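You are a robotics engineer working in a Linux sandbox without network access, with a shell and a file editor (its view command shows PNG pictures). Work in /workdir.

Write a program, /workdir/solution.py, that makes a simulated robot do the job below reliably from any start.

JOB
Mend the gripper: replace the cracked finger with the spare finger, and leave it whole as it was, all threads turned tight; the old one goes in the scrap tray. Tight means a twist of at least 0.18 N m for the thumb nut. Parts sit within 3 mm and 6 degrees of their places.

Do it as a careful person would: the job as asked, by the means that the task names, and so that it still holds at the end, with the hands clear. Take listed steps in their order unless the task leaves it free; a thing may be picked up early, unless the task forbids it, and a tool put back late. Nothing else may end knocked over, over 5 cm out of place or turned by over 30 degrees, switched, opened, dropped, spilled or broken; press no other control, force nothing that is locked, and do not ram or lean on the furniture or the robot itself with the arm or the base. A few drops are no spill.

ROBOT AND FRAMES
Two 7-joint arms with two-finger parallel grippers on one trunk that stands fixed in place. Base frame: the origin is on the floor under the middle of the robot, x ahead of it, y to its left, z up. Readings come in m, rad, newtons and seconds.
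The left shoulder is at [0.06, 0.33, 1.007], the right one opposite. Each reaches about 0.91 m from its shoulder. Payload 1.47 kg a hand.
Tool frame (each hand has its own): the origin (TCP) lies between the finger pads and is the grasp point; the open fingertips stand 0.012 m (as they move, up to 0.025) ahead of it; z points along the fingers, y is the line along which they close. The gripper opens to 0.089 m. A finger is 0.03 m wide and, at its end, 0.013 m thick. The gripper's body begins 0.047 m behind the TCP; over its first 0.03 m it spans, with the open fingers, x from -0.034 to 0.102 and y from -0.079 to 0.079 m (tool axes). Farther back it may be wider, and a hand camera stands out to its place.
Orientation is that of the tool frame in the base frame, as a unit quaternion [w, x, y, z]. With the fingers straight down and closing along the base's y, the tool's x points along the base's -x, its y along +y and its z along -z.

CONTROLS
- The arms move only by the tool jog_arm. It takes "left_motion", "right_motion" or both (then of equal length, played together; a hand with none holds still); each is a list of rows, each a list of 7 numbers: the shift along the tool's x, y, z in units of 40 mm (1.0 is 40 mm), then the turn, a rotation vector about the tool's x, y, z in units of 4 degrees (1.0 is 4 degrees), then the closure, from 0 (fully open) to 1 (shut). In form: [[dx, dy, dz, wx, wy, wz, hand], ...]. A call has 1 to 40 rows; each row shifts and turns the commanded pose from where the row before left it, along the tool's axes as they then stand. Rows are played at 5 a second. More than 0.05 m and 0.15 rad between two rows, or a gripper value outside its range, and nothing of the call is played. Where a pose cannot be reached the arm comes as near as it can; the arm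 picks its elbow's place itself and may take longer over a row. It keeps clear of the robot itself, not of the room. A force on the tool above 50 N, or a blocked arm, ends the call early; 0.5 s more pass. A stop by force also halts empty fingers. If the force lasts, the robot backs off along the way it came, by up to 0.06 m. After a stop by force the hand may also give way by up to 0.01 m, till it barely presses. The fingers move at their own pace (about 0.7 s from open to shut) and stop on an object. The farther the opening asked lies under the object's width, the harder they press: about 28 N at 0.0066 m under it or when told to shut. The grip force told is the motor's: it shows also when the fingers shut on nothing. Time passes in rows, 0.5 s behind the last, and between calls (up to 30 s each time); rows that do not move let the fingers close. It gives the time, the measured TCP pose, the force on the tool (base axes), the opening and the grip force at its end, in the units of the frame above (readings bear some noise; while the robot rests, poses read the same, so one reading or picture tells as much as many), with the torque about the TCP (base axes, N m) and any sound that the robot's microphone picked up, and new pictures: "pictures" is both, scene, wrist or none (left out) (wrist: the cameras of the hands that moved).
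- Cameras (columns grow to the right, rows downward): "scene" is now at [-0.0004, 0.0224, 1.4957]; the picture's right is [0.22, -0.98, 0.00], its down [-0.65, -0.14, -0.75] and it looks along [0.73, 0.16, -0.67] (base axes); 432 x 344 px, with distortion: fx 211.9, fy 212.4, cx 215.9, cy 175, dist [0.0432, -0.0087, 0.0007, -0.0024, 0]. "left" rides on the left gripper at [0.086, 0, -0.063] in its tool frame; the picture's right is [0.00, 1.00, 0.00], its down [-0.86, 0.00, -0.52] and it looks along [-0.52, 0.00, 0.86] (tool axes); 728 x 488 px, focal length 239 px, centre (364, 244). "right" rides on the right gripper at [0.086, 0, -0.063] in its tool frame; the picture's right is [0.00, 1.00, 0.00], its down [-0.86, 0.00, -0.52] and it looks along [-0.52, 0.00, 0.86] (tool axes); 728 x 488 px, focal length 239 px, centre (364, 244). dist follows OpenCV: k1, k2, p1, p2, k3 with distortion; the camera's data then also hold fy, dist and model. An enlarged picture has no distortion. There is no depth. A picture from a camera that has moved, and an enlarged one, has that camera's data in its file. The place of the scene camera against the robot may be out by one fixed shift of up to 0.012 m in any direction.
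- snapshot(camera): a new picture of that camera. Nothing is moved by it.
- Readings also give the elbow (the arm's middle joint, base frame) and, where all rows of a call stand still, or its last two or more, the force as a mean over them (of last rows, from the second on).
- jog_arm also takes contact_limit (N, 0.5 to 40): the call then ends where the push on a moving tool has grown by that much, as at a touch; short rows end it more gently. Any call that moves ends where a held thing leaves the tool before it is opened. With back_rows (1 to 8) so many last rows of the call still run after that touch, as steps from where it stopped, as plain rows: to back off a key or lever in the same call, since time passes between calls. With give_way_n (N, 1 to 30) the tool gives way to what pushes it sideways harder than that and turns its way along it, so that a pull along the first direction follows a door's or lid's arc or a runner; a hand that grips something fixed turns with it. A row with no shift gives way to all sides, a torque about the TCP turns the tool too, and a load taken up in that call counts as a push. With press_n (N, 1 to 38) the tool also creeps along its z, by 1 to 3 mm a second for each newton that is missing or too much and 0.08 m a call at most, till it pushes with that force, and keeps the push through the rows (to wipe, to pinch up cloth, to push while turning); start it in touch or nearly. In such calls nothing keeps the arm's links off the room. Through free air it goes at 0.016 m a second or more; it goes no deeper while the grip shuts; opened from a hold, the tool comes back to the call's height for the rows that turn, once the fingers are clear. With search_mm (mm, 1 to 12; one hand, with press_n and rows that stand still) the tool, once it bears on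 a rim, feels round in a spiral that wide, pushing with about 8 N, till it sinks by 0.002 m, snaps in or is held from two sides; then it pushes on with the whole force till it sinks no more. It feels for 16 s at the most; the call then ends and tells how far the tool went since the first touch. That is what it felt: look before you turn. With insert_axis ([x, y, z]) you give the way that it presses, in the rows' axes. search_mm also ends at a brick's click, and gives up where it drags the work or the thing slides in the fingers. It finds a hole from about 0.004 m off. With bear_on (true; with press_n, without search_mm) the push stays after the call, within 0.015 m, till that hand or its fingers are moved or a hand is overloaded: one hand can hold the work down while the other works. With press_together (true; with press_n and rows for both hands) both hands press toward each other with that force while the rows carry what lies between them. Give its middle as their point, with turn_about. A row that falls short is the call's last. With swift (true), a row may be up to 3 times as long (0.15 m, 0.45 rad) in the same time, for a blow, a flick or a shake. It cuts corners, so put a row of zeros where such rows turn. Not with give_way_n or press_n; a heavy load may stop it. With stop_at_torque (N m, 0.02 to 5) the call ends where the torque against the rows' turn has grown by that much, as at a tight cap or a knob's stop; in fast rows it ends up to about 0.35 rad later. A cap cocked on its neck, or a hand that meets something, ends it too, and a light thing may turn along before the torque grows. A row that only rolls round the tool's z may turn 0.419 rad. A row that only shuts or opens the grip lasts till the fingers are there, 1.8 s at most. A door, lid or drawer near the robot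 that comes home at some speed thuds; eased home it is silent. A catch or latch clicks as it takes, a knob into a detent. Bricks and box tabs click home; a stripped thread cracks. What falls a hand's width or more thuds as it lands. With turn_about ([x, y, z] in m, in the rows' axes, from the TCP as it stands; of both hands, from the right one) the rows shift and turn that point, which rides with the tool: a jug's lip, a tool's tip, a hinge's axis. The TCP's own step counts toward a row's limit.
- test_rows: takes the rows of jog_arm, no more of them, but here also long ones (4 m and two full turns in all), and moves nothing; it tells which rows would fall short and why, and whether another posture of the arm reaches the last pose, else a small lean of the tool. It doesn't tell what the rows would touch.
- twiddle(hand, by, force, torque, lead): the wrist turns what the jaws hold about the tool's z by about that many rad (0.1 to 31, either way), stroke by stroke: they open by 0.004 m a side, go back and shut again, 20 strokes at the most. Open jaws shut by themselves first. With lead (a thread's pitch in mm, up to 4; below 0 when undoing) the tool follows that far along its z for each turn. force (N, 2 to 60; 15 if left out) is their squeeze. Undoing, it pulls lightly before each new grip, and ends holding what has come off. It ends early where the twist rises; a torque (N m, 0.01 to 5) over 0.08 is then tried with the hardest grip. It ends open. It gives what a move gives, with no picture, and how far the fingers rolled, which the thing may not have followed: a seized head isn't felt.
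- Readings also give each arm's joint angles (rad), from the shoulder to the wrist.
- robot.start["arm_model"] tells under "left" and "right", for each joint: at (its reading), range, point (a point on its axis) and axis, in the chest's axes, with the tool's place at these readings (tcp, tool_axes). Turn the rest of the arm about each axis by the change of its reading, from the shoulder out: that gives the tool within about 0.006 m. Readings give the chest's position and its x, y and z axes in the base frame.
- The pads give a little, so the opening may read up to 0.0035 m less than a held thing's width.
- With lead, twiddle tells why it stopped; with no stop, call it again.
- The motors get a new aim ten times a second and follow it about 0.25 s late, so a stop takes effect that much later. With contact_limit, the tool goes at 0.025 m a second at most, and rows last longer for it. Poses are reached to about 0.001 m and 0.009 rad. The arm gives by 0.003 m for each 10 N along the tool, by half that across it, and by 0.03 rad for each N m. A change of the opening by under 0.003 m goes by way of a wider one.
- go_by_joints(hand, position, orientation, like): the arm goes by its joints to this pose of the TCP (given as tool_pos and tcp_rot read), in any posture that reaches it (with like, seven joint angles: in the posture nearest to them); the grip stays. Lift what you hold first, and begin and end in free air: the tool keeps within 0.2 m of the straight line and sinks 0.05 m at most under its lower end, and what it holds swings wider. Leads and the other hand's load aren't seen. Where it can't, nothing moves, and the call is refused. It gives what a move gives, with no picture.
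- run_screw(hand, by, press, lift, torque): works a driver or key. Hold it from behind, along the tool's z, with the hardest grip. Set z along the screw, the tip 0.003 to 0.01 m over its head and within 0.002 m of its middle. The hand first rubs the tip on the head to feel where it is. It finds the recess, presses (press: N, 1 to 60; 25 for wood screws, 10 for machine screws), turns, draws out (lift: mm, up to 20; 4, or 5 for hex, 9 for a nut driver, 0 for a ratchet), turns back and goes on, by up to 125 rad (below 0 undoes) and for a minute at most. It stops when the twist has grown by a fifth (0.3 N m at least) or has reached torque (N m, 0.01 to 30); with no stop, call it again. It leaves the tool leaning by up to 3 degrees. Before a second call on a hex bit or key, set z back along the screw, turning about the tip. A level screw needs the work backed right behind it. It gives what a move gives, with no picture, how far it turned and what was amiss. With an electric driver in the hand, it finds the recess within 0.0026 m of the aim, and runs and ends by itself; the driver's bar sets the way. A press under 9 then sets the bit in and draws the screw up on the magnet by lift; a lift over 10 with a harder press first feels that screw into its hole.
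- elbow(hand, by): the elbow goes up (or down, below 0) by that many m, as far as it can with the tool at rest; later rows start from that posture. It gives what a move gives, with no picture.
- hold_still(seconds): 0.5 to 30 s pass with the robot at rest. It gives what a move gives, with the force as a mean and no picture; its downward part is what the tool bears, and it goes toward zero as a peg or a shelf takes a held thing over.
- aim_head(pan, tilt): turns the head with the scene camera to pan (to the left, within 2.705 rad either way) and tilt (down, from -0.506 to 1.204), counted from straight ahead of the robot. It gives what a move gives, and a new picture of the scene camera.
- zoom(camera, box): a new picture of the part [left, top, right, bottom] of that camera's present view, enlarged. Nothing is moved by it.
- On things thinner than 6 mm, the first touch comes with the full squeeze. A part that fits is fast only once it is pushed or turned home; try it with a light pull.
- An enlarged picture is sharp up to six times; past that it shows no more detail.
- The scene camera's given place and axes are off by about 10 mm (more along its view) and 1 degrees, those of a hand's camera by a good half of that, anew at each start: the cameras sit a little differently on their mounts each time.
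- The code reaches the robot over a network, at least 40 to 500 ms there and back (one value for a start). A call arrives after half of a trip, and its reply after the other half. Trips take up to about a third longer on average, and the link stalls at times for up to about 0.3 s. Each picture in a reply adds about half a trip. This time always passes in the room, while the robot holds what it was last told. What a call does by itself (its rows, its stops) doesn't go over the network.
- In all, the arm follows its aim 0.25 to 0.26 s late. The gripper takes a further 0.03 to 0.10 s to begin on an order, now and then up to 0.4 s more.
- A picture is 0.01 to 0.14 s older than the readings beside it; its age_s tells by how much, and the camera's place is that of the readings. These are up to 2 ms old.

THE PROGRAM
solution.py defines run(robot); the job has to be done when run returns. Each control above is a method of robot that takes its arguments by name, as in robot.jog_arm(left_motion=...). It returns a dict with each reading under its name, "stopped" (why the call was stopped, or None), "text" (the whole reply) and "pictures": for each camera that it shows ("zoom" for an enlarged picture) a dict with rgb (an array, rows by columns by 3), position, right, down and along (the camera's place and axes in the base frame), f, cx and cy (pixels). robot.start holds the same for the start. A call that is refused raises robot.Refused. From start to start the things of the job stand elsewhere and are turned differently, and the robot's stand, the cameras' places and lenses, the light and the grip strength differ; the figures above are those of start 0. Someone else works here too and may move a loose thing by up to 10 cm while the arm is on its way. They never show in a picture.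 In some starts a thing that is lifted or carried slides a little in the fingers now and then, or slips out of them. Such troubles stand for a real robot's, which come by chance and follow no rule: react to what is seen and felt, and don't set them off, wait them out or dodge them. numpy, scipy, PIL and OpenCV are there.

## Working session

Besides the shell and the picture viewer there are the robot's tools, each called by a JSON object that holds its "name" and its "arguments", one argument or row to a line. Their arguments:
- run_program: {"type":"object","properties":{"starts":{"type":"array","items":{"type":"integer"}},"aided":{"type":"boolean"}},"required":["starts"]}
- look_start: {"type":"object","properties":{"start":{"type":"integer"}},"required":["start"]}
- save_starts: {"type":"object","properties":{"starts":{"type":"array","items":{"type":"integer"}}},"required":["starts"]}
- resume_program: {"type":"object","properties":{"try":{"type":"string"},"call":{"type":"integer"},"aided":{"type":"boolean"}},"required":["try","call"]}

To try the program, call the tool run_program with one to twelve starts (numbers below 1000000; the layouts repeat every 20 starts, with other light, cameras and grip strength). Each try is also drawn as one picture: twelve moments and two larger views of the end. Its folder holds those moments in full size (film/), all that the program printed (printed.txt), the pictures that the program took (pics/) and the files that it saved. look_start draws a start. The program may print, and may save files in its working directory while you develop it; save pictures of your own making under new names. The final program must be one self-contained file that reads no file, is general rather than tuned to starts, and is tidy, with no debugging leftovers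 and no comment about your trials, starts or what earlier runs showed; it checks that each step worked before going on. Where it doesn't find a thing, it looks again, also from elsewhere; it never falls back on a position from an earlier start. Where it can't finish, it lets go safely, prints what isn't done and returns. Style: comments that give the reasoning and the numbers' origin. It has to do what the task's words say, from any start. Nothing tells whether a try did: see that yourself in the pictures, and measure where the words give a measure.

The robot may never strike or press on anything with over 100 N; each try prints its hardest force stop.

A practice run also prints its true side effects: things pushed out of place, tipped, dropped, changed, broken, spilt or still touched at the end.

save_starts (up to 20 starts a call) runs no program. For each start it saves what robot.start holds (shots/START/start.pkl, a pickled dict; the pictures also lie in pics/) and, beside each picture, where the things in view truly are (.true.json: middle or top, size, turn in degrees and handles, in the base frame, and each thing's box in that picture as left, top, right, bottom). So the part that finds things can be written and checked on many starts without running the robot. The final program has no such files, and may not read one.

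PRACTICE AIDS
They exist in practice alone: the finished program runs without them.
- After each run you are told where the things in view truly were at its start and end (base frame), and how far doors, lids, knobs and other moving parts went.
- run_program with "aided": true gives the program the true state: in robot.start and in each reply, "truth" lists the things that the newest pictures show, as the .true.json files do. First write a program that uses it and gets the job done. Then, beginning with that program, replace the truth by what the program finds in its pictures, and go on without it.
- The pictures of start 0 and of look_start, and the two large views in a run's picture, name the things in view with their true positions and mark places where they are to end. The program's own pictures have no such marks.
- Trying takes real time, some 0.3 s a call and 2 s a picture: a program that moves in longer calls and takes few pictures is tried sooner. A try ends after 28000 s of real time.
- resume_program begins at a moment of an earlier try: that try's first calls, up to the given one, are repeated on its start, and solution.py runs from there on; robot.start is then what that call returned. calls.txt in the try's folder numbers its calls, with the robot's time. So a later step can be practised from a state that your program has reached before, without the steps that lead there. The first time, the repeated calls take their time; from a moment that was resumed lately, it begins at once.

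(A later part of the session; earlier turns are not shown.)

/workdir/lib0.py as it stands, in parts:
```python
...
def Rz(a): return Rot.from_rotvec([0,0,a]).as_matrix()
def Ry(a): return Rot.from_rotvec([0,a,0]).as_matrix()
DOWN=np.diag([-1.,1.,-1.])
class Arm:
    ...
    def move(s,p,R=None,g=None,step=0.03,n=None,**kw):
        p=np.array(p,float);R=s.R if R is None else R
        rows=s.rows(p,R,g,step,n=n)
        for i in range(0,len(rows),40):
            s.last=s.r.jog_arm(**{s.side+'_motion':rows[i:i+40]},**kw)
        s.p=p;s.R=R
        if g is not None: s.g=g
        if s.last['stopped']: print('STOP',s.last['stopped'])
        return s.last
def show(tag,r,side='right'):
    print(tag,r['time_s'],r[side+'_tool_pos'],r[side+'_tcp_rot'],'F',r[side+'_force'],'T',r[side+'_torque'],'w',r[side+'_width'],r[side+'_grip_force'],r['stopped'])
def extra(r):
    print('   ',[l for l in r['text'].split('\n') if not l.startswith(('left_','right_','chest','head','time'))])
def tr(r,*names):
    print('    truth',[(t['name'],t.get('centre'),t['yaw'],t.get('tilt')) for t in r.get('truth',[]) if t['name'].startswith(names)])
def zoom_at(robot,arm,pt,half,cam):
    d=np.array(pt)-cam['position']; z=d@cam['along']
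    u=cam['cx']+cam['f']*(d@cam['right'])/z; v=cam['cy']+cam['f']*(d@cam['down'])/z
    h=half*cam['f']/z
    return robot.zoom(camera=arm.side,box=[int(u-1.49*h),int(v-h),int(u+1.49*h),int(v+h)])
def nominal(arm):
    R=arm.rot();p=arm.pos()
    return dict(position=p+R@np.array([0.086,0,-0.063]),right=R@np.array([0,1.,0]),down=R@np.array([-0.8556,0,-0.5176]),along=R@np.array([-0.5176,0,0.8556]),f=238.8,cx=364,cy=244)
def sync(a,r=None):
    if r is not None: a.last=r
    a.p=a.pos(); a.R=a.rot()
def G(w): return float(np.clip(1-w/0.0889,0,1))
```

View /workdir/v/m.png

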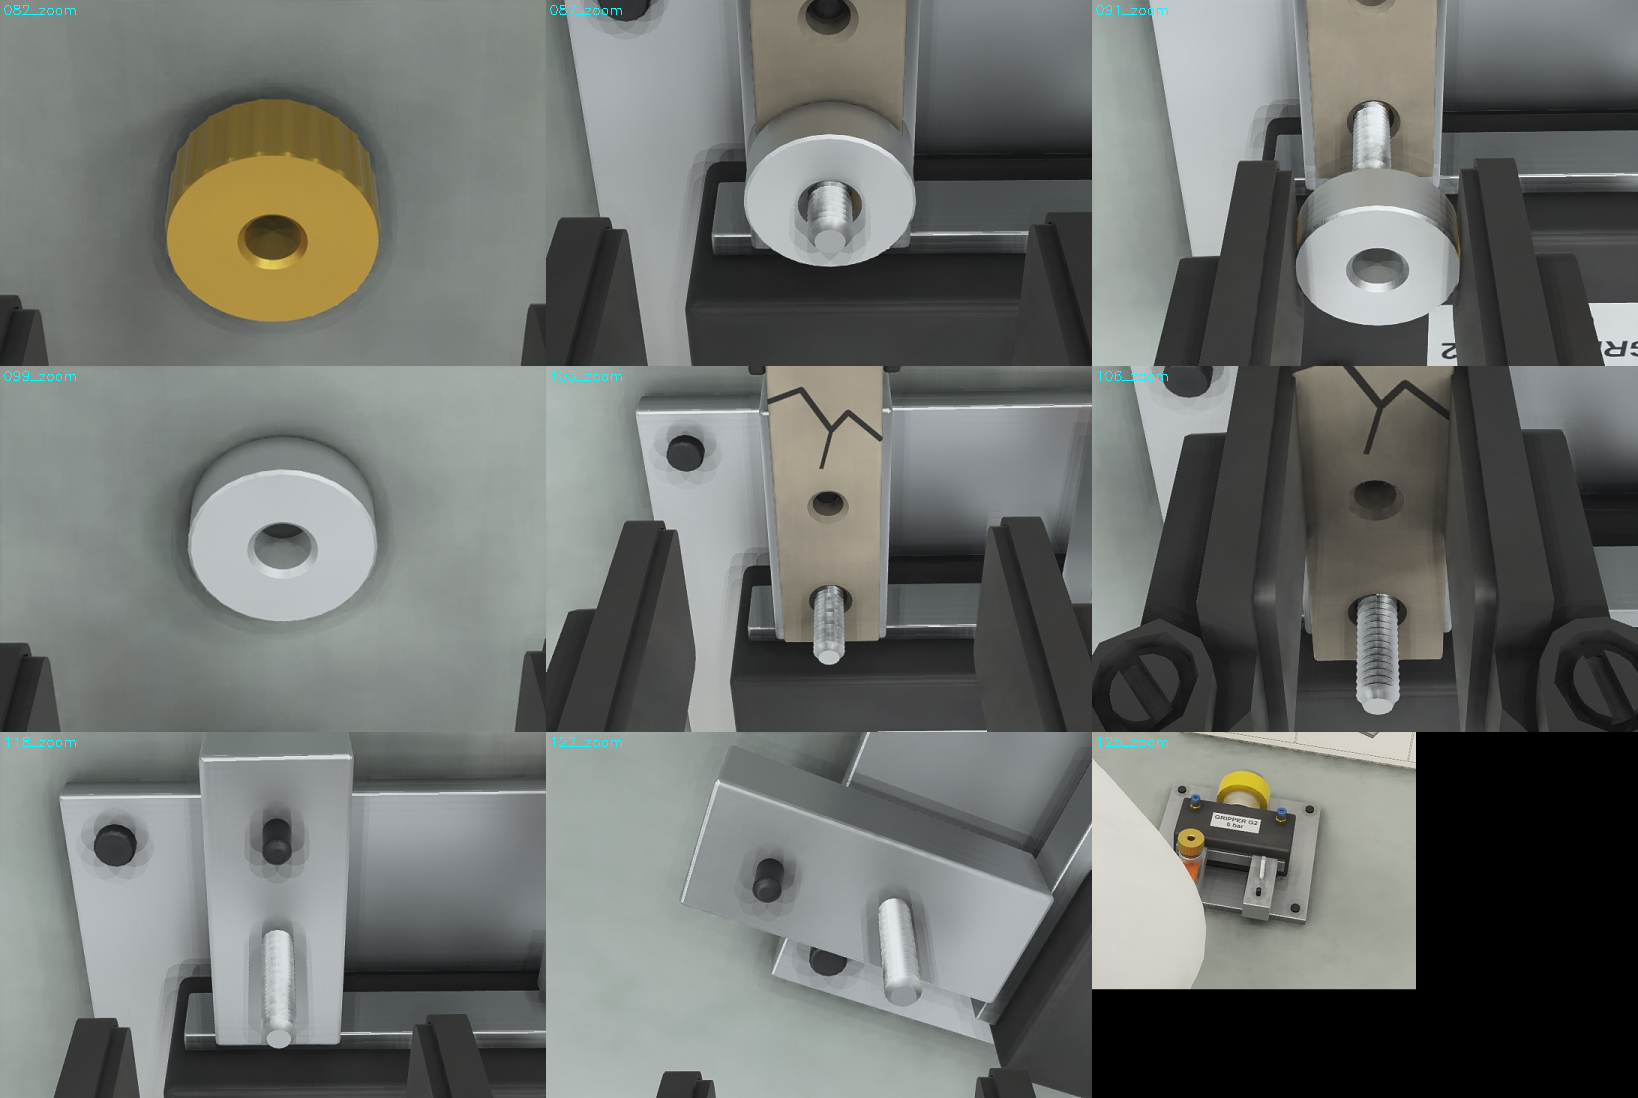

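```bash
cd /workdir; tail -2 runs/006_start0/calls.txt; sed -i "s/        if s.last\['stopped'\]: print('STOP',s.last\['stopped'\])//; s/r\[side+'_grip_force'\],r\['stopped'\])/r[side+'_grip_force'],(r['stopped'] or '')[:60])/" lib0.py
cat lib0.py > solution.py; cat >> solution.py <<'EOF'
def run(robot):
    L=Arm(robot,'left'); R=Arm(robot,'right')
    def zz(pt,half,a):
        return zoom_at(robot,a,pt,half,nominal(a))
    a=np.radians(-79); Q=Rz(a)@DOWN; c=np.array([0.541,-0.102,0])+0.008*np.array([np.cos(a),np.sin(a),0])
    r=R.move(c+[0,0,0.88],Q,g=G(0.045))
    r=R.move(c+[0,0,0.78],Q); zz(c+[0,0,0.752],0.05,R)
    r=R.move(c+[0,0,0.76],Q,step=0.002,contact_limit=3); show('touch',r); sync(R)
    r=R.move(R.p+[0,0,0.003],Q)
    r=R.move(R.p,Q,g=1,n=4); show('grip',r)
    r=R.move(c+[0,0,0.86],Q,pictures='wrist'); tr(r,'spare')
    r=R.move([0.628,0.064,0.86],DOWN,pictures='wrist'); tr(r,'spare'); show('above',r)
    r=R.move([0.628,0.064,0.850],DOWN,pictures='wrist'); tr(r,'spare'); show('above',r); zz([0.645,0.064,0.81],0.035,R)
    for i in range(9):
        r=R.move(R.p-[0,0,0.004],DOWN,step=0.002,contact_limit=6,pictures='wrist'); show('down',r); tr(r,'spare')
        if r['stopped']: break
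    zz([0.645,0.064,0.80],0.035,R)
    r=robot.jog_arm(right_motion=[[0,0,0,0,0,0,1]]*5,press_n=10,search_mm=4,pictures='wrist'); show('search',r); extra(r); tr(r,'spare'); sync(R,r)
    r=R.move(R.p,R.R,g=G(0.04),n=3,pictures='wrist'); tr(r,'spare')
    r=R.move([0.60,0.064,0.88],DOWN,pictures='wrist'); tr(r,'spare')
    r=R.move([0.40,-0.3,1.0],DOWN)
    for nm,P,zt in [('clamp',[0.518,0.211],0.85),('thumb',[0.573,0.209],0.852)]:
        r=L.move([*P,0.85],DOWN,g=G(0.045))
        r=L.move([*P,0.78],DOWN)
        r=L.move([*P,0.76],DOWN,step=0.002,contact_limit=3); show('touch',r,'left'); sync(L)
        r=L.move([*P,L.p[2]+0.003],DOWN)
        r=L.move(L.p,DOWN,g=1,n=4); show('grip',r,'left')
        r=L.move([*P,0.86],DOWN,pictures='wrist'); tr(r,nm)
        r=L.move([0.657,0.064,0.86],DOWN,pictures='wrist'); tr(r,nm)
        r=L.move([0.657,0.064,zt],DOWN,pictures='wrist'); tr(r,nm); show('above',r,'left'); zz([0.657,0.064,0.815],0.025,L)
        for i in range(7):
            r=L.move(L.p-[0,0,0.004],DOWN,step=0.002,contact_limit=6,pictures='wrist'); show('down',r,'left'); tr(r,nm)
            if r['stopped']: break
        r=robot.jog_arm(left_motion=[[0,0,0,0,0,0,1]]*5,press_n=6,search_mm=4,pictures='wrist'); show('search',r,'left'); extra(r); tr(r,nm); sync(L,r)
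        if nm=='clamp':
            r=L.move(L.p,L.R,g=G(0.04),n=3,pictures='wrist'); tr(r,nm)
            r=L.move([0.657,0.064,0.87],DOWN)
    for i in range(4):
        r=robot.twiddle(hand='left',by=25,lead=1.0,torque=0.3); show('tw',r,'left'); extra(r)
        s=robot.snapshot(camera='left'); tr(s,'thumb')
        if r['stopped']: break
EOF
```

```text
105 331.2 s jog_arm
106 331.4 s zoom
```

{"name": "resume_program", "arguments": {
  "try": "006_start0",
  "call": 106,
  "aided": true
}}

```text
start 0: the program crashed; ended at 329 s after 0 calls; force stops 0; side effects: none; picture: runs/007_start0/film.png
truly, at the start (base frame, m): orange finger middle [0.62, 0.136, 0.794], turned -90.0 degrees; spare finger middle [0.541, -0.102, 0.746], turned -169.0 degrees; clamp collar middle [0.657, 0.064, 0.804], turned -90.0 degrees; thumb nut middle [0.657, 0.136, 0.817], turned -90.0 degrees; thumb nut middle [0.657, 0.064, 0.817], turned -90.0 degrees; cracked finger middle [0.62, 0.064, 0.794], turned -90.0 degrees; scrap tray top [0.66, 0.34, 0.744], turned 90.0 degrees; scrap tray middle [0.66, 0.34, 0.754], turned -90.0 degrees
truly, at the end (base frame, m): orange finger middle [0.62, 0.136, 0.794], turned -90.0 degrees; clamp collar middle [0.657, 0.136, 0.804], turned -90.0 degrees; spare finger middle [0.541, -0.102, 0.746], turned -169.0 degrees; clamp collar middle [0.517, 0.211, 0.744], turned -90.0 degrees; thumb nut middle [0.657, 0.136, 0.817], turned -90.0 degrees; thumb nut middle [0.573, 0.209, 0.749], turned 149.0 degrees; cracked finger middle [0.661, 0.34, 0.75], turned -90.0 degrees; scrap tray top [0.66, 0.34, 0.744], turned 90.0 degrees; scrap tray middle [0.66, 0.34, 0.754], turned -90.0 degrees
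Traceback (most recent call last):
  File "solution.py", line 52, in run
    L=Arm(robot,'left'); R=Arm(robot,'right')
  File "solution.py", line 12, in __init__
    s.p=np.array(robot.start[side+'_tool_pos']); s.R=quat_R(robot.start[side+'_tcp_rot']); s.g=0.0
                 ~~~~~~~~~~~^^^^^^^^^^^^^^^^^^
KeyError: 'left_tool_pos'
```

```bash
cd /workdir; cat $(ls -d runs/* | tail -1)/printed.txt | cut -c1-300 | sed "s/('thumb nut', \[0.657, 0.136, 0.817\], -90.0, 0)//; s/('clamp collar', \[0.657, 0.136, 0.804\], -90.0, 0)//"
```

```text
Traceback (most recent call last):
  File "solution.py", line 52, in run
    L=Arm(robot,'left'); R=Arm(robot,'right')
  File "solution.py", line 12, in __init__
    s.p=np.array(robot.start[side+'_tool_pos']); s.R=quat_R(robot.start[side+'_tcp_rot']); s.g=0.0
                 ~~~~~~~~~~~^^^^^^^^^^^^^^^^^^
KeyError: 'left_tool_pos'
```

{"name": "resume_program", "arguments": {
  "try": "006_start0",
  "call": 105,
  "aided": true
}}

```text
start 0: the program ran to its end; ended at 558 s after 58 calls; force stops 1, the hardest at 50 N; side effects: gr nut r is still touched; picture: runs/008_start0/film.png
truly, at the start (base frame, m): orange finger middle [0.62, 0.136, 0.794], turned -90.0 degrees; spare finger middle [0.541, -0.102, 0.746], turned -169.0 degrees; clamp collar middle [0.657, 0.064, 0.804], turned -90.0 degrees; thumb nut middle [0.657, 0.136, 0.817], turned -90.0 degrees; thumb nut middle [0.657, 0.064, 0.817], turned -90.0 degrees; cracked finger middle [0.62, 0.064, 0.794], turned -90.0 degrees; scrap tray top [0.66, 0.34, 0.744], turned 90.0 degrees; scrap tray middle [0.66, 0.34, 0.754], turned -90.0 degrees
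truly, at the end (base frame, m): orange finger middle [0.62, 0.136, 0.794], turned -90.0 degrees; clamp collar middle [0.657, 0.136, 0.804], turned -90.0 degrees; spare finger middle [0.621, 0.064, 0.794], turned -90.0 degrees; clamp collar middle [0.656, 0.064, 0.804], turned -89.0 degrees; thumb nut middle [0.657, 0.136, 0.817], turned -90.0 degrees; thumb nut middle [0.657, 0.064, 0.817], turned -55.0 degrees; cracked finger middle [0.661, 0.34, 0.75], turned -90.0 degrees; scrap tray top [0.66, 0.34, 0.744], turned 90.0 degrees; scrap tray middle [0.66, 0.34, 0.754], turned -90.0 degrees; leaflet middle [1.004, -0.013, 0.873], turned -91.0 degrees
 0.804], -89.0, 0)]
    truth [('clamp collar', [0.657, 0.136, 0.804], -90.0, 0), ('clamp collar', [0.656, 0.064, 0.804], -89.0, 0)]
touch 425.4 [0.5725, 0.2091, 0.7749] [-0.001, -0.001, 1.0, -0.003] F [-0.6, 1.2, 2.0] T [-0.06, 0.01, 0.0] w 0.0449 0.0 stopped in row 5 (left hand): the force on the tool changed 
grip 428.1 [0.5731, 0.2094, 0.7785] [-0.001, -0.001, 1.0, 0.001] F [-0.4, -0.5, 0.1] T [0.01, 0.02, 0.02] w 0.0261 27.8 
    truth [('thumb nut', [0.657, 0.136, 0.817], -90.0, 0), ('thumb nut', [0.57, 0.209, 0.831], 149.0, 0)]
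    truth [('thumb nut', [0.657, 0.136, 0.817], -90.0, 0), ('thumb nut', [0.655, 0.066, 0.83], 149.0, 0)]
    truth [('thumb nut', [0.657, 0.136, 0.817], -90.0, 0), ('thumb nut', [0.657, 0.064, 0.823], 147.0, 0)]
above 432.5 [0.6573, 0.0653, 0.8505] [0.002, 0.001, 1.0, 0.0] F [3.2, -1.4, 0.1] T [-0.05, -0.02, -0.02] w 0.0261 28.1 
down 434.8 [0.6573, 0.0652, 0.8505] [0.003, 0.0, 1.0, 0.001] F [1.3, 0.3, 0.3] T [-0.03, -0.02, -0.02] w 0.0261 27.6 stopped in row 3 (left hand): the force on the tool changed 
    truth [('thumb nut', [0.657, 0.136, 0.817], -90.0, 0), ('thumb nut', [0.657, 0.064, 0.823], 147.0, 0)]
search 439.6 [0.6576, 0.0651, 0.8504] [-0.002, -0.005, 1.0, 0.002] F [-0.2, 0.2, 0.5] T [0.01, -0.03, 0.0] w 0.0261 27.8 stopped in row 5 (left hand): it sank and bears again, or is
    ["left joints allow a turn about the tool's z of: [6.283, 0.0]", 'the left tool went since the first touch: [0.0004, -0.0001, -0.0001]', 'stopped in row 5 (left hand): it sank and bears again, or is held from two sides; the commanded pose is now the measured one']
    truth [('thumb nut', [0.657, 0.136, 0.817], -90.0, 0), ('thumb nut', [0.657, 0.064, 0.823], 147.0, 0)]
tw 501.9 [0.6563, 0.0639, 0.8495] [0.001, -0.422, 0.907, -0.002] F [0.0, 0.9, 0.1] T [-0.03, 0.01, 0.04] w 0.0388 0.1 
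    ['fingers rolled: 21.118', 'strokes: 7']
    truth [('thumb nut', [0.657, 0.136, 0.817], -90.0, 0), ('thumb nut', [0.657, 0.064, 0.82], 16.0, 0)]
tw 558.1 [0.6568, 0.0645, 0.8518] [-0.008, 0.984, -0.178, 0.003] F [0.3, 0.6, 1.0] T [0.02, 0.03, -0.03] w 0.0001 22.5 the force on the tool passed its limit at 50 N (the readings
    ['stops so far: 1, the hardest at 50 N', 'stopped: the force on the tool passed its limit at 50 N (the readings are from after the stop); the commanded pose is now the measured one', 'fingers rolled: 13.788', 'strokes: 5']
    truth [('thumb nut', [0.657, 0.136, 0.817], -90.0, 0), ('thumb nut', [0.657, 0.064, 0.817], -55.0, 0)]
```

```bash
cd /workdir; cat $(ls -d runs/* | tail -1)/printed.txt | cut -c1-300 | sed "s/('thumb nut', \[0.657, 0.136, 0.817\], -90.0, 0)//; s/('clamp collar', \[0.657, 0.136, 0.804\], -90.0, 0)//"
```

```text
touch 337.2 [0.5432, -0.1095, 0.7635] [0.001, 0.636, 0.772, -0.001] F [-1.2, -0.4, -0.7] T [0.01, 0.0, -0.01] w 0.0449 0.0 stopped in row 11 (right hand): the force on the tool change
grip 340.1 [0.5437, -0.1107, 0.7671] [0.0, 0.636, 0.771, 0.001] F [0.7, -0.1, 0.0] T [-0.03, -0.02, 0.03] w 0.0203 27.9 
    truth [('spare finger', [0.541, -0.102, 0.84], -169.0, 0)]
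    truth [('spare finger', [0.62, 0.063, 0.841], -90.0, 0)]
above 344.8 [0.63, 0.0639, 0.8606] [-0.001, 0.001, 1.0, 0.002] F [-0.5, 0.3, 0.2] T [0.0, -0.03, 0.01] w 0.0203 28.3 
    truth [('spare finger', [0.62, 0.063, 0.831], -90.0, 0)]
above 345.9 [0.6278, 0.062, 0.852] [-0.001, 0.002, 1.0, 0.002] F [-0.4, 0.1, -0.3] T [-0.01, -0.02, 0.0] w 0.0203 28.1 
down 347.7 [0.6279, 0.0633, 0.8451] [-0.001, 0.002, 1.0, 0.002] F [0.5, -0.1, 0.0] T [-0.01, 0.02, -0.02] w 0.0203 27.2 
    truth [('spare finger', [0.62, 0.063, 0.826], -90.0, 0)]
down 349.1 [0.6283, 0.0636, 0.8427] [-0.001, 0.002, 1.0, 0.002] F [0.0, -0.4, -0.3] T [0.03, 0.03, 0.0] w 0.0203 28.4 
    truth [('spare finger', [0.62, 0.063, 0.822], -90.0, 0)]
down 350.6 [0.6285, 0.0621, 0.8389] [0.0, 0.003, 1.0, 0.004] F [-0.4, 1.0, 1.4] T [-0.02, -0.05, 0.03] w 0.0203 28.5 
    truth [('spare finger', [0.62, 0.064, 0.819], -90.0, 0)]
down 352.0 [0.6282, 0.0632, 0.8346] [0.0, 0.002, 1.0, 0.004] F [2.6, 2.1, -0.8] T [0.02, -0.06, 0.08] w 0.0203 27.4 
    truth [('spare finger', [0.62, 0.064, 0.814], -90.0, 0)]
down 353.5 [0.6289, 0.0636, 0.8313] [0.001, 0.002, 1.0, 0.004] F [3.8, 3.4, 0.3] T [0.03, -0.06, 0.12] w 0.0203 28.3 
    truth [('spare finger', [0.62, 0.064, 0.812], -90.0, 1)]
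down 354.9 [0.6288, 0.0644, 0.8272] [0.0, 0.002, 1.0, 0.004] F [2.8, 2.3, 0.0] T [0.04, -0.05, 0.09] w 0.0203 28.0 
    truth [('spare finger', [0.62, 0.064, 0.807], -90.0, 0)]
down 356.5 [0.6268, 0.063, 0.8232] [0.0, 0.003, 1.0, 0.002] F [0.7, 0.9, -0.4] T [-0.02, 0.01, 0.04] w 0.0203 28.0 
    truth [('spare finger', [0.62, 0.064, 0.803], -90.0, 0)]
down 357.9 [0.6293, 0.0634, 0.8204] [-0.001, 0.003, 1.0, 0.003] F [0.0, 2.7, 0.9] T [0.05, -0.03, 0.04] w 0.0203 28.5 
    truth [('spare finger', [0.62, 0.064, 0.8], -90.0, 0)]
down 359.4 [0.6279, 0.0632, 0.8169] [0.0, 0.003, 1.0, 0.003] F [2.2, 2.2, 0.4] T [0.08, -0.05, 0.0] w 0.0203 27.8 
    truth [('spare finger', [0.62, 0.064, 0.796], -90.0, 1)]
search 377.3 [0.6304, 0.0649, 0.8146] [0.001, -0.002, 1.0, -0.012] F [1.2, -0.2, 7.4] T [0.06, 0.06, -0.03] w 0.0203 28.2 
    ["right joints allow a turn about the tool's z of: [5.934, -0.698]", 'the right tool went since the first touch: [0.0006, 0.0011, 0.0]']
    truth [('spare finger', [0.621, 0.064, 0.794], -90.0, 1)]
    truth [('spare finger', [0.62, 0.064, 0.794], -90.0, 5)]
    truth [('spare finger', [0.62, 0.064, 0.794], -90.0, 5)]
touch 392.2 [0.521, 0.2106, 0.764] [-0.002, 0.001, 1.0, 0.003] F [-1.2, -0.4, 0.5] T [-0.02, 0.02, 0.0] w 0.0453 0.0 stopped in row 11 (left hand): the force on the tool changed
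grip 394.9 [0.5159, 0.2105, 0.7672] [0.003, 0.001, 1.0, -0.001] F [0.9, -0.7, -0.6] T [0.02, 0.01, 0.05] w 0.0229 27.7 
    truth [, ('clamp collar', [0.517, 0.213, 0.838], -90.0, 0)]
    truth [, ('clamp collar', [0.657, 0.066, 0.837], -90.0, 0)]
    truth [, ('clamp collar', [0.658, 0.065, 0.828], -90.0, 0)]
above 399.7 [0.6567, 0.065, 0.8515] [0.0, 0.001, 1.0, -0.002] F [0.1, 0.1, 0.5] T [0.01, -0.01, -0.01] w 0.0229 27.9 
down 401.5 [0.6549, 0.0641, 0.8468] [0.0, 0.001, 1.0, -0.002] F [-0.4, 0.0, 0.6] T [0.04, 0.01, 0.01] w 0.0229 27.8 
    truth [, ('clamp collar', [0.657, 0.064, 0.823], -90.0, 0)]
down 403.0 [0.6556, 0.0653, 0.8427] [0.0, 0.001, 1.0, -0.002] F [0.6, 0.3, -0.5] T [0.04, 0.01, 0.02] w 0.0229 28.5 
    truth [, ('clamp collar', [0.657, 0.064, 0.82], -90.0, 0)]
down 404.4 [0.6543, 0.0636, 0.8394] [-0.001, 0.001, 1.0, -0.002] F [-0.5, -0.3, -0.5] T [-0.03, -0.03, 0.02] w 0.0229 28.3 
    truth [, ('clamp collar', [0.657, 0.064, 0.816], -90.0, 0)]
down 405.9 [0.6542, 0.0648, 0.8358] [0.0, 0.001, 1.0, -0.002] F [0.2, 0.1, 0.0] T [-0.01, -0.02, 0.02] w 0.0229 28.6 
    truth [, ('clamp collar', [0.657, 0.064, 0.812], -90.0, 0)]
down 407.4 [0.6557, 0.0631, 0.8313] [0.0, 0.001, 1.0, -0.002] F [0.0, 0.0, 0.0] T [0.03, -0.01, 0.03] w 0.0229 28.1 
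    truth [, ('clamp collar', [0.657, 0.064, 0.808], -90.0, 0)]
down 408.8 [0.6555, 0.0634, 0.8273] [0.0, 0.001, 1.0, -0.002] F [-0.2, 0.2, 0.7] T [0.03, -0.03, 0.0] w 0.0229 27.7 
    truth [, ('clamp collar', [0.656, 0.064, 0.804], -90.0, 0)]
down 410.4 [0.6567, 0.0646, 0.8287] [-0.001, 0.001, 1.0, -0.002] F [0.3, -0.9, 0.6] T [0.0, 0.01, 0.0] w 0.0229 28.1 stopped in row 3 (left hand): the force on the tool changed 
    truth [, ('clamp collar', [0.657, 0.064, 0.804], -90.0, 0)]
search 417.5 [0.6555, 0.0636, 0.8268] [0.007, -0.002, 1.0, 0.001] F [0.5, 0.2, 1.7] T [0.01, -0.01, 0.04] w 0.0229 28.1 stopped in row 5 (left hand): it sank and bears again, or is
    ["left joints allow a turn about the tool's z of: [6.283, 0.0]", 'the left tool went since the first touch: [-0.0014, -0.0004, -0.0001]', 'stopped in row 5 (left hand): it sank and bears again, or is held from two sides; the commanded pose is now the measured one']
    truth [, ('clamp collar', [0.656, 0.064, 0.804], -89.0, 0)]
    truth [, ('clamp collar', [0.656, 0.064, 0.804], -89.0, 0)]
touch 425.4 [0.5725, 0.2091, 0.7749] [-0.001, -0.001, 1.0, -0.003] F [-0.6, 1.2, 2.0] T [-0.06, 0.01, 0.0] w 0.0449 0.0 stopped in row 5 (left hand): the force on the tool changed 
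grip 428.1 [0.5731, 0.2094, 0.7785] [-0.001, -0.001, 1.0, 0.001] F [-0.4, -0.5, 0.1] T [0.01, 0.02, 0.02] w 0.0261 27.8 
    truth [, ('thumb nut', [0.57, 0.209, 0.831], 149.0, 0)]
    truth [, ('thumb nut', [0.655, 0.066, 0.83], 149.0, 0)]
    truth [, ('thumb nut', [0.657, 0.064, 0.823], 147.0, 0)]
above 432.5 [0.6573, 0.0653, 0.8505] [0.002, 0.001, 1.0, 0.0] F [3.2, -1.4, 0.1] T [-0.05, -0.02, -0.02] w 0.0261 28.1 
down 434.8 [0.6573, 0.0652, 0.8505] [0.003, 0.0, 1.0, 0.001] F [1.3, 0.3, 0.3] T [-0.03, -0.02, -0.02] w 0.0261 27.6 stopped in row 3 (left hand): the force on the tool changed 
    truth [, ('thumb nut', [0.657, 0.064, 0.823], 147.0, 0)]
search 439.6 [0.6576, 0.0651, 0.8504] [-0.002, -0.005, 1.0, 0.002] F [-0.2, 0.2, 0.5] T [0.01, -0.03, 0.0] w 0.0261 27.8 stopped in row 5 (left hand): it sank and bears again, or is
    ["left joints allow a turn about the tool's z of: [6.283, 0.0]", 'the left tool went since the first touch: [0.0004, -0.0001, -0.0001]', 'stopped in row 5 (left hand): it sank and bears again, or is held from two sides; the commanded pose is now the measured one']
    truth [, ('thumb nut', [0.657, 0.064, 0.823], 147.0, 0)]
tw 501.9 [0.6563, 0.0639, 0.8495] [0.001, -0.422, 0.907, -0.002] F [0.0, 0.9, 0.1] T [-0.03, 0.01, 0.04] w 0.0388 0.1 
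    ['fingers rolled: 21.118', 'strokes: 7']
    truth [, ('thumb nut', [0.657, 0.064, 0.82], 16.0, 0)]
tw 558.1 [0.6568, 0.0645, 0.8518] [-0.008, 0.984, -0.178, 0.003] F [0.3, 0.6, 1.0] T [0.02, 0.03, -0.03] w 0.0001 22.5 the force on the tool passed its limit at 50 N (the readings
    ['stops so far: 1, the hardest at 50 N', 'stopped: the force on the tool passed its limit at 50 N (the readings are from after the stop); the commanded pose is now the measured one', 'fingers rolled: 13.788', 'strokes: 5']
    truth [, ('thumb nut', [0.657, 0.064, 0.817], -55.0, 0)]
```

```bash
cd /workdir; tail -5 runs/008_start0/calls.txt
cat lib0.py > solution.py; cat >> solution.py <<'EOF'
def tr2(r): print('   ',[(t['name'][:5],t['centre'],t['yaw'],t['tilt']) for t in r['truth'] if t.get('centre') and abs(t['centre'][1]-0.064)<0.01])
def run(robot):
    L=Arm(robot,'left'); L.g=G(0.039)
    r=L.move([0.657,0.064,0.838],L.R,pictures='wrist'); show('low',r,'left'); tr2(r)
    for i in range(4):
        r=robot.twiddle(hand='left',by=25,lead=1.0,torque=0.3); show('tw',r,'left'); extra(r)
        s=robot.snapshot(camera='left'); tr2(s)
        if r['stopped']: break
    sync(L,r)
    r=L.move([0.657,0.064,0.837],Rz(1.5)@DOWN); extra(r)
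    r=L.move(L.p,L.R,g=1,n=4); show('grip',r,'left')
    for i in range(14):
        r=robot.jog_arm(left_motion=[[0,0,0,0,0,0.5,1],[0,0,0,0,0,0,1],[0,0,0,0,0,0,1]],pictures='wrist'); show('t',r,'left'); tr2(r)
    for i in range(8):
        r=robot.jog_arm(left_motion=[[0,0,0,0,0,-1.5,1],[0,0,0,0,0,0,1],[0,0,0,0,0,0,1]],pictures='wrist'); show('back',r,'left'); tr2(r)
EOF
```

```text
159 439.6 s jog_arm
160 501.9 s twiddle
161 502.1 s snapshot
162 558.1 s twiddle
163 558.3 s snapshot
```

{"name": "resume_program", "arguments": {
  "try": "008_start0",
  "call": 160,
  "aided": true
}}

```text
start 0: the program ran to its end; ended at 620 s after 29 calls; force stops 0; side effects: gr nut r is still touched; picture: runs/009_start0/film.png
truly, at the start (base frame, m): orange finger middle [0.62, 0.136, 0.794], turned -90.0 degrees; spare finger middle [0.541, -0.102, 0.746], turned -169.0 degrees; clamp collar middle [0.657, 0.064, 0.804], turned -90.0 degrees; thumb nut middle [0.657, 0.136, 0.817], turned -90.0 degrees; thumb nut middle [0.657, 0.064, 0.817], turned -90.0 degrees; cracked finger middle [0.62, 0.064, 0.794], turned -90.0 degrees; scrap tray top [0.66, 0.34, 0.744], turned 90.0 degrees; scrap tray middle [0.66, 0.34, 0.754], turned -90.0 degrees
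truly, at the end (base frame, m): orange finger middle [0.62, 0.136, 0.794], turned -90.0 degrees; clamp collar middle [0.657, 0.136, 0.804], turned -90.0 degrees; spare finger middle [0.621, 0.064, 0.794], turned -89.0 degrees; clamp collar middle [0.658, 0.064, 0.804], turned -90.0 degrees; thumb nut middle [0.657, 0.136, 0.817], turned -90.0 degrees; thumb nut middle [0.657, 0.064, 0.817], turned 148.0 degrees; cracked finger middle [0.661, 0.34, 0.75], turned -90.0 degrees; scrap tray top [0.66, 0.34, 0.744], turned 90.0 degrees; scrap tray middle [0.66, 0.34, 0.754], turned -90.0 degrees; leaflet middle [1.004, -0.013, 0.873], turned -91.0 degrees
3, -0.01, 0.19] w 0.0259 28.0 
    [('spare', [0.621, 0.064, 0.794], -89.0, 0), ('clamp', [0.658, 0.064, 0.804], -90.0, 0), ('thumb', [0.657, 0.064, 0.817], 120.0, 0)]
t 608.0 [0.6561, 0.0646, 0.8368] [-0.003, -0.486, 0.874, -0.001] F [-0.6, 0.7, 0.8] T [0.0, -0.1, 0.13] w 0.0259 27.9 
    [('spare', [0.621, 0.064, 0.794], -89.0, 0), ('clamp', [0.658, 0.064, 0.804], -90.0, 0), ('thumb', [0.657, 0.064, 0.817], 120.0, 0)]
back 609.4 [0.6558, 0.0645, 0.8356] [-0.004, -0.526, 0.85, -0.001] F [3.1, -3.7, -0.5] T [-0.08, -0.1, -0.2] w 0.0259 28.5 
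    [('spare', [0.621, 0.064, 0.794], -89.0, 0), ('clamp', [0.658, 0.064, 0.804], -90.0, 0), ('thumb', [0.657, 0.064, 0.817], 120.0, 0)]
back 610.9 [0.6559, 0.0645, 0.8358] [-0.002, -0.573, 0.82, -0.001] F [3.5, -2.8, 0.0] T [-0.01, 0.0, -0.09] w 0.0252 27.9 
    [('spare', [0.621, 0.064, 0.794], -89.0, 0), ('clamp', [0.658, 0.064, 0.804], -90.0, 0), ('thumb', [0.657, 0.064, 0.817], 120.0, 0)]
back 612.3 [0.6567, 0.0639, 0.8361] [-0.002, -0.613, 0.79, -0.003] F [0.8, -1.1, 0.1] T [0.01, 0.07, -0.23] w 0.0252 28.3 
    [('spare', [0.621, 0.064, 0.794], -89.0, 0), ('clamp', [0.658, 0.064, 0.804], -90.0, 0), ('thumb', [0.657, 0.064, 0.817], 121.0, 0)]
back 613.9 [0.6568, 0.0642, 0.8362] [-0.002, -0.653, 0.757, -0.003] F [1.5, -0.3, 0.3] T [0.03, 0.11, -0.24] w 0.0252 27.8 
    [('spare', [0.621, 0.064, 0.794], -89.0, 0), ('clamp', [0.658, 0.064, 0.804], -90.0, 0), ('thumb', [0.657, 0.064, 0.817], 125.0, 0)]
back 615.3 [0.6568, 0.0641, 0.8362] [0.0, -0.692, 0.722, -0.001] F [3.6, 0.2, -0.2] T [-0.08, -0.21, -0.11] w 0.0252 28.1 
    [('spare', [0.621, 0.064, 0.794], -89.0, 0), ('clamp', [0.658, 0.064, 0.804], -90.0, 0), ('thumb', [0.657, 0.064, 0.817], 130.0, 0)]
back 616.8 [0.6567, 0.0641, 0.8362] [0.0, 0.73, -0.684, 0.001] F [3.4, -1.2, -0.1] T [-0.06, 0.04, -0.06] w 0.0252 28.3 
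    [('spare', [0.621, 0.064, 0.794], -89.0, 0), ('clamp', [0.658, 0.064, 0.804], -90.0, 0), ('thumb', [0.657, 0.064, 0.817], 136.0, 0)]
back 618.2 [0.6567, 0.0641, 0.8362] [0.0, 0.764, -0.645, 0.002] F [1.4, 0.3, -0.4] T [0.02, -0.01, -0.06] w 0.0252 27.6 
    [('spare', [0.621, 0.064, 0.794], -89.0, 0), ('clamp', [0.658, 0.064, 0.804], -90.0, 0), ('thumb', [0.657, 0.064, 0.817], 142.0, 0)]
back 619.6 [0.6567, 0.0641, 0.8362] [0.0, 0.798, -0.602, 0.001] F [1.0, -0.1, -0.3] T [0.01, 0.01, -0.07] w 0.0252 28.2 
    [('spare', [0.621, 0.064, 0.794], -89.0, 0), ('clamp', [0.658, 0.064, 0.804], -90.0, 0), ('thumb', [0.657, 0.064, 0.817], 148.0, 0)]
```

```bash
cd /workdir; cat $(ls -d runs/* | tail -1)/printed.txt | cut -c1-260 | head -12;  cat $(ls -d runs/* | tail -1)/printed.txt | tail -44 | paste - - | sed -E "s/\[0.6[0-9]+, 0.06[0-9]+, 0.8[0-9]+\] //; s/w 0.02.*'thumb'/ nut/" | cut -c1-170
```

```text
low 502.1 [0.6577, 0.0634, 0.839] [-0.007, -0.423, 0.906, 0.002] F [-0.7, -0.5, 0.1] T [-0.02, 0.0, -0.01] w 0.0386 0.1 
    [('spare', [0.621, 0.064, 0.794], -89.0, 0), ('clamp', [0.658, 0.064, 0.804], -90.0, 0), ('thumb', [0.657, 0.064, 0.82], 17.0, 0)]
tw 562.4 [0.6578, 0.0636, 0.837] [-0.006, 0.176, 0.984, 0.003] F [-0.9, 0.1, 0.3] T [0.04, 0.02, 0.02] w 0.0386 0.0 
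    ['fingers rolled: 16.93', 'strokes: 6']
    [('spare', [0.621, 0.064, 0.794], -89.0, 0), ('clamp', [0.658, 0.064, 0.804], -90.0, 0), ('thumb', [0.657, 0.064, 0.817], 129.0, 0)]
tw 582.8 [0.658, 0.0634, 0.8371] [-0.003, 0.946, -0.323, -0.002] F [-0.2, -0.3, 0.2] T [0.0, 0.02, 0.01] w 0.0392 0.2 the twist at the wrist rose to the torque asked for
    ['fingers rolled: 0.017', 'strokes: 2', 'stopped: the twist at the wrist rose to the torque asked for']
    [('spare', [0.621, 0.064, 0.794], -89.0, 0), ('clamp', [0.658, 0.064, 0.804], -90.0, 0), ('thumb', [0.657, 0.064, 0.817], 127.0, 0)]
    ["left joints allow a turn about the tool's z of: [2.094, -4.538]"]
grip 587.6 [0.6566, 0.0647, 0.8368] [0.0, -0.682, 0.732, -0.001] F [3.1, -0.8, -0.6] T [-0.05, 0.11, -0.04] w 0.0257 28.2 
t 589.0 [0.6566, 0.0648, 0.8368] [0.0, -0.671, 0.742, 0.0] F [1.2, -0.9, -0.5] T [-0.04, 0.03, 0.19] w 0.0252 27.8 
    [('spare', [0.621, 0.064, 0.794], -89.0, 0), ('clamp', [0.658, 0.064, 0.804], -90.0, 0), ('thumb', [0.657, 0.064, 0.817], 127.0, 0)]
t 589.0 [0.0, -0.671, 0.742, 0.0] F [1.2, -0.9, -0.5] T [-0.04, 0.03, 0.19]  nut, [0.657, 0.064, 0.817], 127.0, 0)]
t 590.5 [-0.001, -0.659, 0.752, 0.0] F [-0.6, 0.4, 0.5] T [-0.03, -0.03, 0.19]  nut, [0.657, 0.064, 0.817], 127.0, 0)]
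t 592.0 [0.001, -0.647, 0.762, -0.001] F [1.0, -0.1, 0.2] T [-0.02, -0.02, 0.29]  nut, [0.657, 0.064, 0.817], 126.0, 0)]
t 593.4 [0.002, -0.632, 0.775, -0.002] F [4.7, -1.0, 1.0] T [0.03, -0.03, 0.26]  nut, [0.657, 0.064, 0.817], 126.0, 0)]
t 594.8 [-0.001, -0.621, 0.784, -0.002] F [2.2, 0.0, 0.5] T [-0.01, -0.02, 0.26]  nut, [0.657, 0.064, 0.817], 125.0, 0)]
t 596.3 [0.002, -0.607, 0.795, -0.001] F [3.8, 0.3, -0.3] T [0.09, 0.19, 0.33]  nut, [0.657, 0.064, 0.817], 123.0, 0)]
t 597.7 [0.0, -0.594, 0.805, -0.001] F [4.1, 1.4, 0.1] T [0.06, 0.13, 0.31]  nut, [0.657, 0.064, 0.817], 122.0, 0)]
t 599.2 [0.001, -0.578, 0.816, 0.0] F [3.8, -0.5, 0.0] T [0.0, -0.12, 0.24]  nut, [0.657, 0.064, 0.817], 121.0, 0)]
t 600.6 [0.001, -0.563, 0.827, 0.0] F [-1.0, 0.4, 0.5] T [-0.06, -0.16, 0.17]  nut, [0.657, 0.064, 0.817], 121.0, 0)]
t 602.1 [0.0, -0.549, 0.836, 0.0] F [3.4, -0.2, -0.8] T [0.05, 0.1, 0.22]  nut, [0.657, 0.064, 0.817], 121.0, 0)]
t 603.5 [0.001, -0.535, 0.845, -0.002] F [4.4, -0.9, -0.8] T [-0.01, -0.08, 0.27]  nut, [0.657, 0.064, 0.817], 120.0, 0)]
t 605.0 [0.0, -0.517, 0.856, 0.0] F [1.1, 2.0, -0.3] T [-0.03, -0.17, 0.15]  nut, [0.657, 0.064, 0.817], 120.0, 0)]
t 606.5 [0.001, -0.503, 0.864, -0.002] F [4.8, -0.7, 0.7] T [0.03, -0.01, 0.19]  nut, [0.657, 0.064, 0.817], 120.0, 0)]
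t 608.0 [-0.003, -0.486, 0.874, -0.001] F [-0.6, 0.7, 0.8] T [0.0, -0.1, 0.13]  nut, [0.657, 0.064, 0.817], 120.0, 0)]
back 609.4 [-0.004, -0.526, 0.85, -0.001] F [3.1, -3.7, -0.5] T [-0.08, -0.1, -0.2]  nut, [0.657, 0.064, 0.817], 120.0, 0)]
back 610.9 [-0.002, -0.573, 0.82, -0.001] F [3.5, -2.8, 0.0] T [-0.01, 0.0, -0.09]  nut, [0.657, 0.064, 0.817], 120.0, 0)]
back 612.3 [-0.002, -0.613, 0.79, -0.003] F [0.8, -1.1, 0.1] T [0.01, 0.07, -0.23]  nut, [0.657, 0.064, 0.817], 121.0, 0)]
back 613.9 [-0.002, -0.653, 0.757, -0.003] F [1.5, -0.3, 0.3] T [0.03, 0.11, -0.24]  nut, [0.657, 0.064, 0.817], 125.0, 0)]
back 615.3 [0.0, -0.692, 0.722, -0.001] F [3.6, 0.2, -0.2] T [-0.08, -0.21, -0.11]  nut, [0.657, 0.064, 0.817], 130.0, 0)]
back 616.8 [0.0, 0.73, -0.684, 0.001] F [3.4, -1.2, -0.1] T [-0.06, 0.04, -0.06]  nut, [0.657, 0.064, 0.817], 136.0, 0)]
back 618.2 [0.0, 0.764, -0.645, 0.002] F [1.4, 0.3, -0.4] T [0.02, -0.01, -0.06]  nut, [0.657, 0.064, 0.817], 142.0, 0)]
back 619.6 [0.0, 0.798, -0.602, 0.001] F [1.0, -0.1, -0.3] T [0.01, 0.01, -0.07]  nut, [0.657, 0.064, 0.817], 148.0, 0)]
```

```bash
cd /workdir; cat lib0.py > solution.py; cat >> solution.py <<'EOF'
def run(robot):
    T=robot.start['truth']
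    nuts=[np.array(t['centre']) for t in T if t['name']=='thumb nut']; yaw=np.radians([t['yaw'] for t in T if t['name']=='thumb nut'][0]+90)
    C=np.mean(nuts,0); C[2]=0.81
    side='left' if C[1]>0 else 'right'; sg=1 if side=='left' else -1
    A=Arm(robot,side); O=Arm(robot,'right' if side=='left' else 'left')
    O.move([0.35,-sg*0.33,1.08],DOWN)
    rng=np.random.default_rng(1); log=[]
    U=Rz(yaw)
    for k in range(16):
        y=yaw+sg*np.interp(k,[0,15],[0.0,2.6])*(1 if k%2==0 or True else 1)
        tilt=[0.0,0.35,-0.3,0.15][k%4]; roll=[0.0,0.25,0,-0.25,0.1][k%5]
        Q=Rz(y)@DOWN@Ry(tilt)@Rot.from_rotvec([roll,0,0]).as_matrix()
        p=C+Q@np.array([0.025,0,-0.085])+rng.normal(size=3)*0.004; p[2]=max(p[2],0.885)
        if k==0: A.move([p[0],p[1],0.98],Q)
        r=A.move(p,Q); r=robot.hold_still(seconds=0.5); A.last=r
        show(str(p.round(4)),r,side)
        z=zoom_at(robot,A,C,0.058,nominal(A))
        e=dict(cmd=p,Q=Q,r={k:v for k,v in r.items() if k!='pictures'},pic=z['pictures']['zoom'])
        if k%4==0:
            e['fing']=robot.zoom(camera=side,box=[164,220,564,488])['pictures']['zoom']
            e['full']=robot.snapshot(camera=side)['pictures'][side]
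        log.append(e)
    pickle.dump(dict(log=log,side=side,C=C,yaw=yaw,model=robot.start['arm_model']),open('log.pkl','wb'))
EOF
```

```text
(no output)
```

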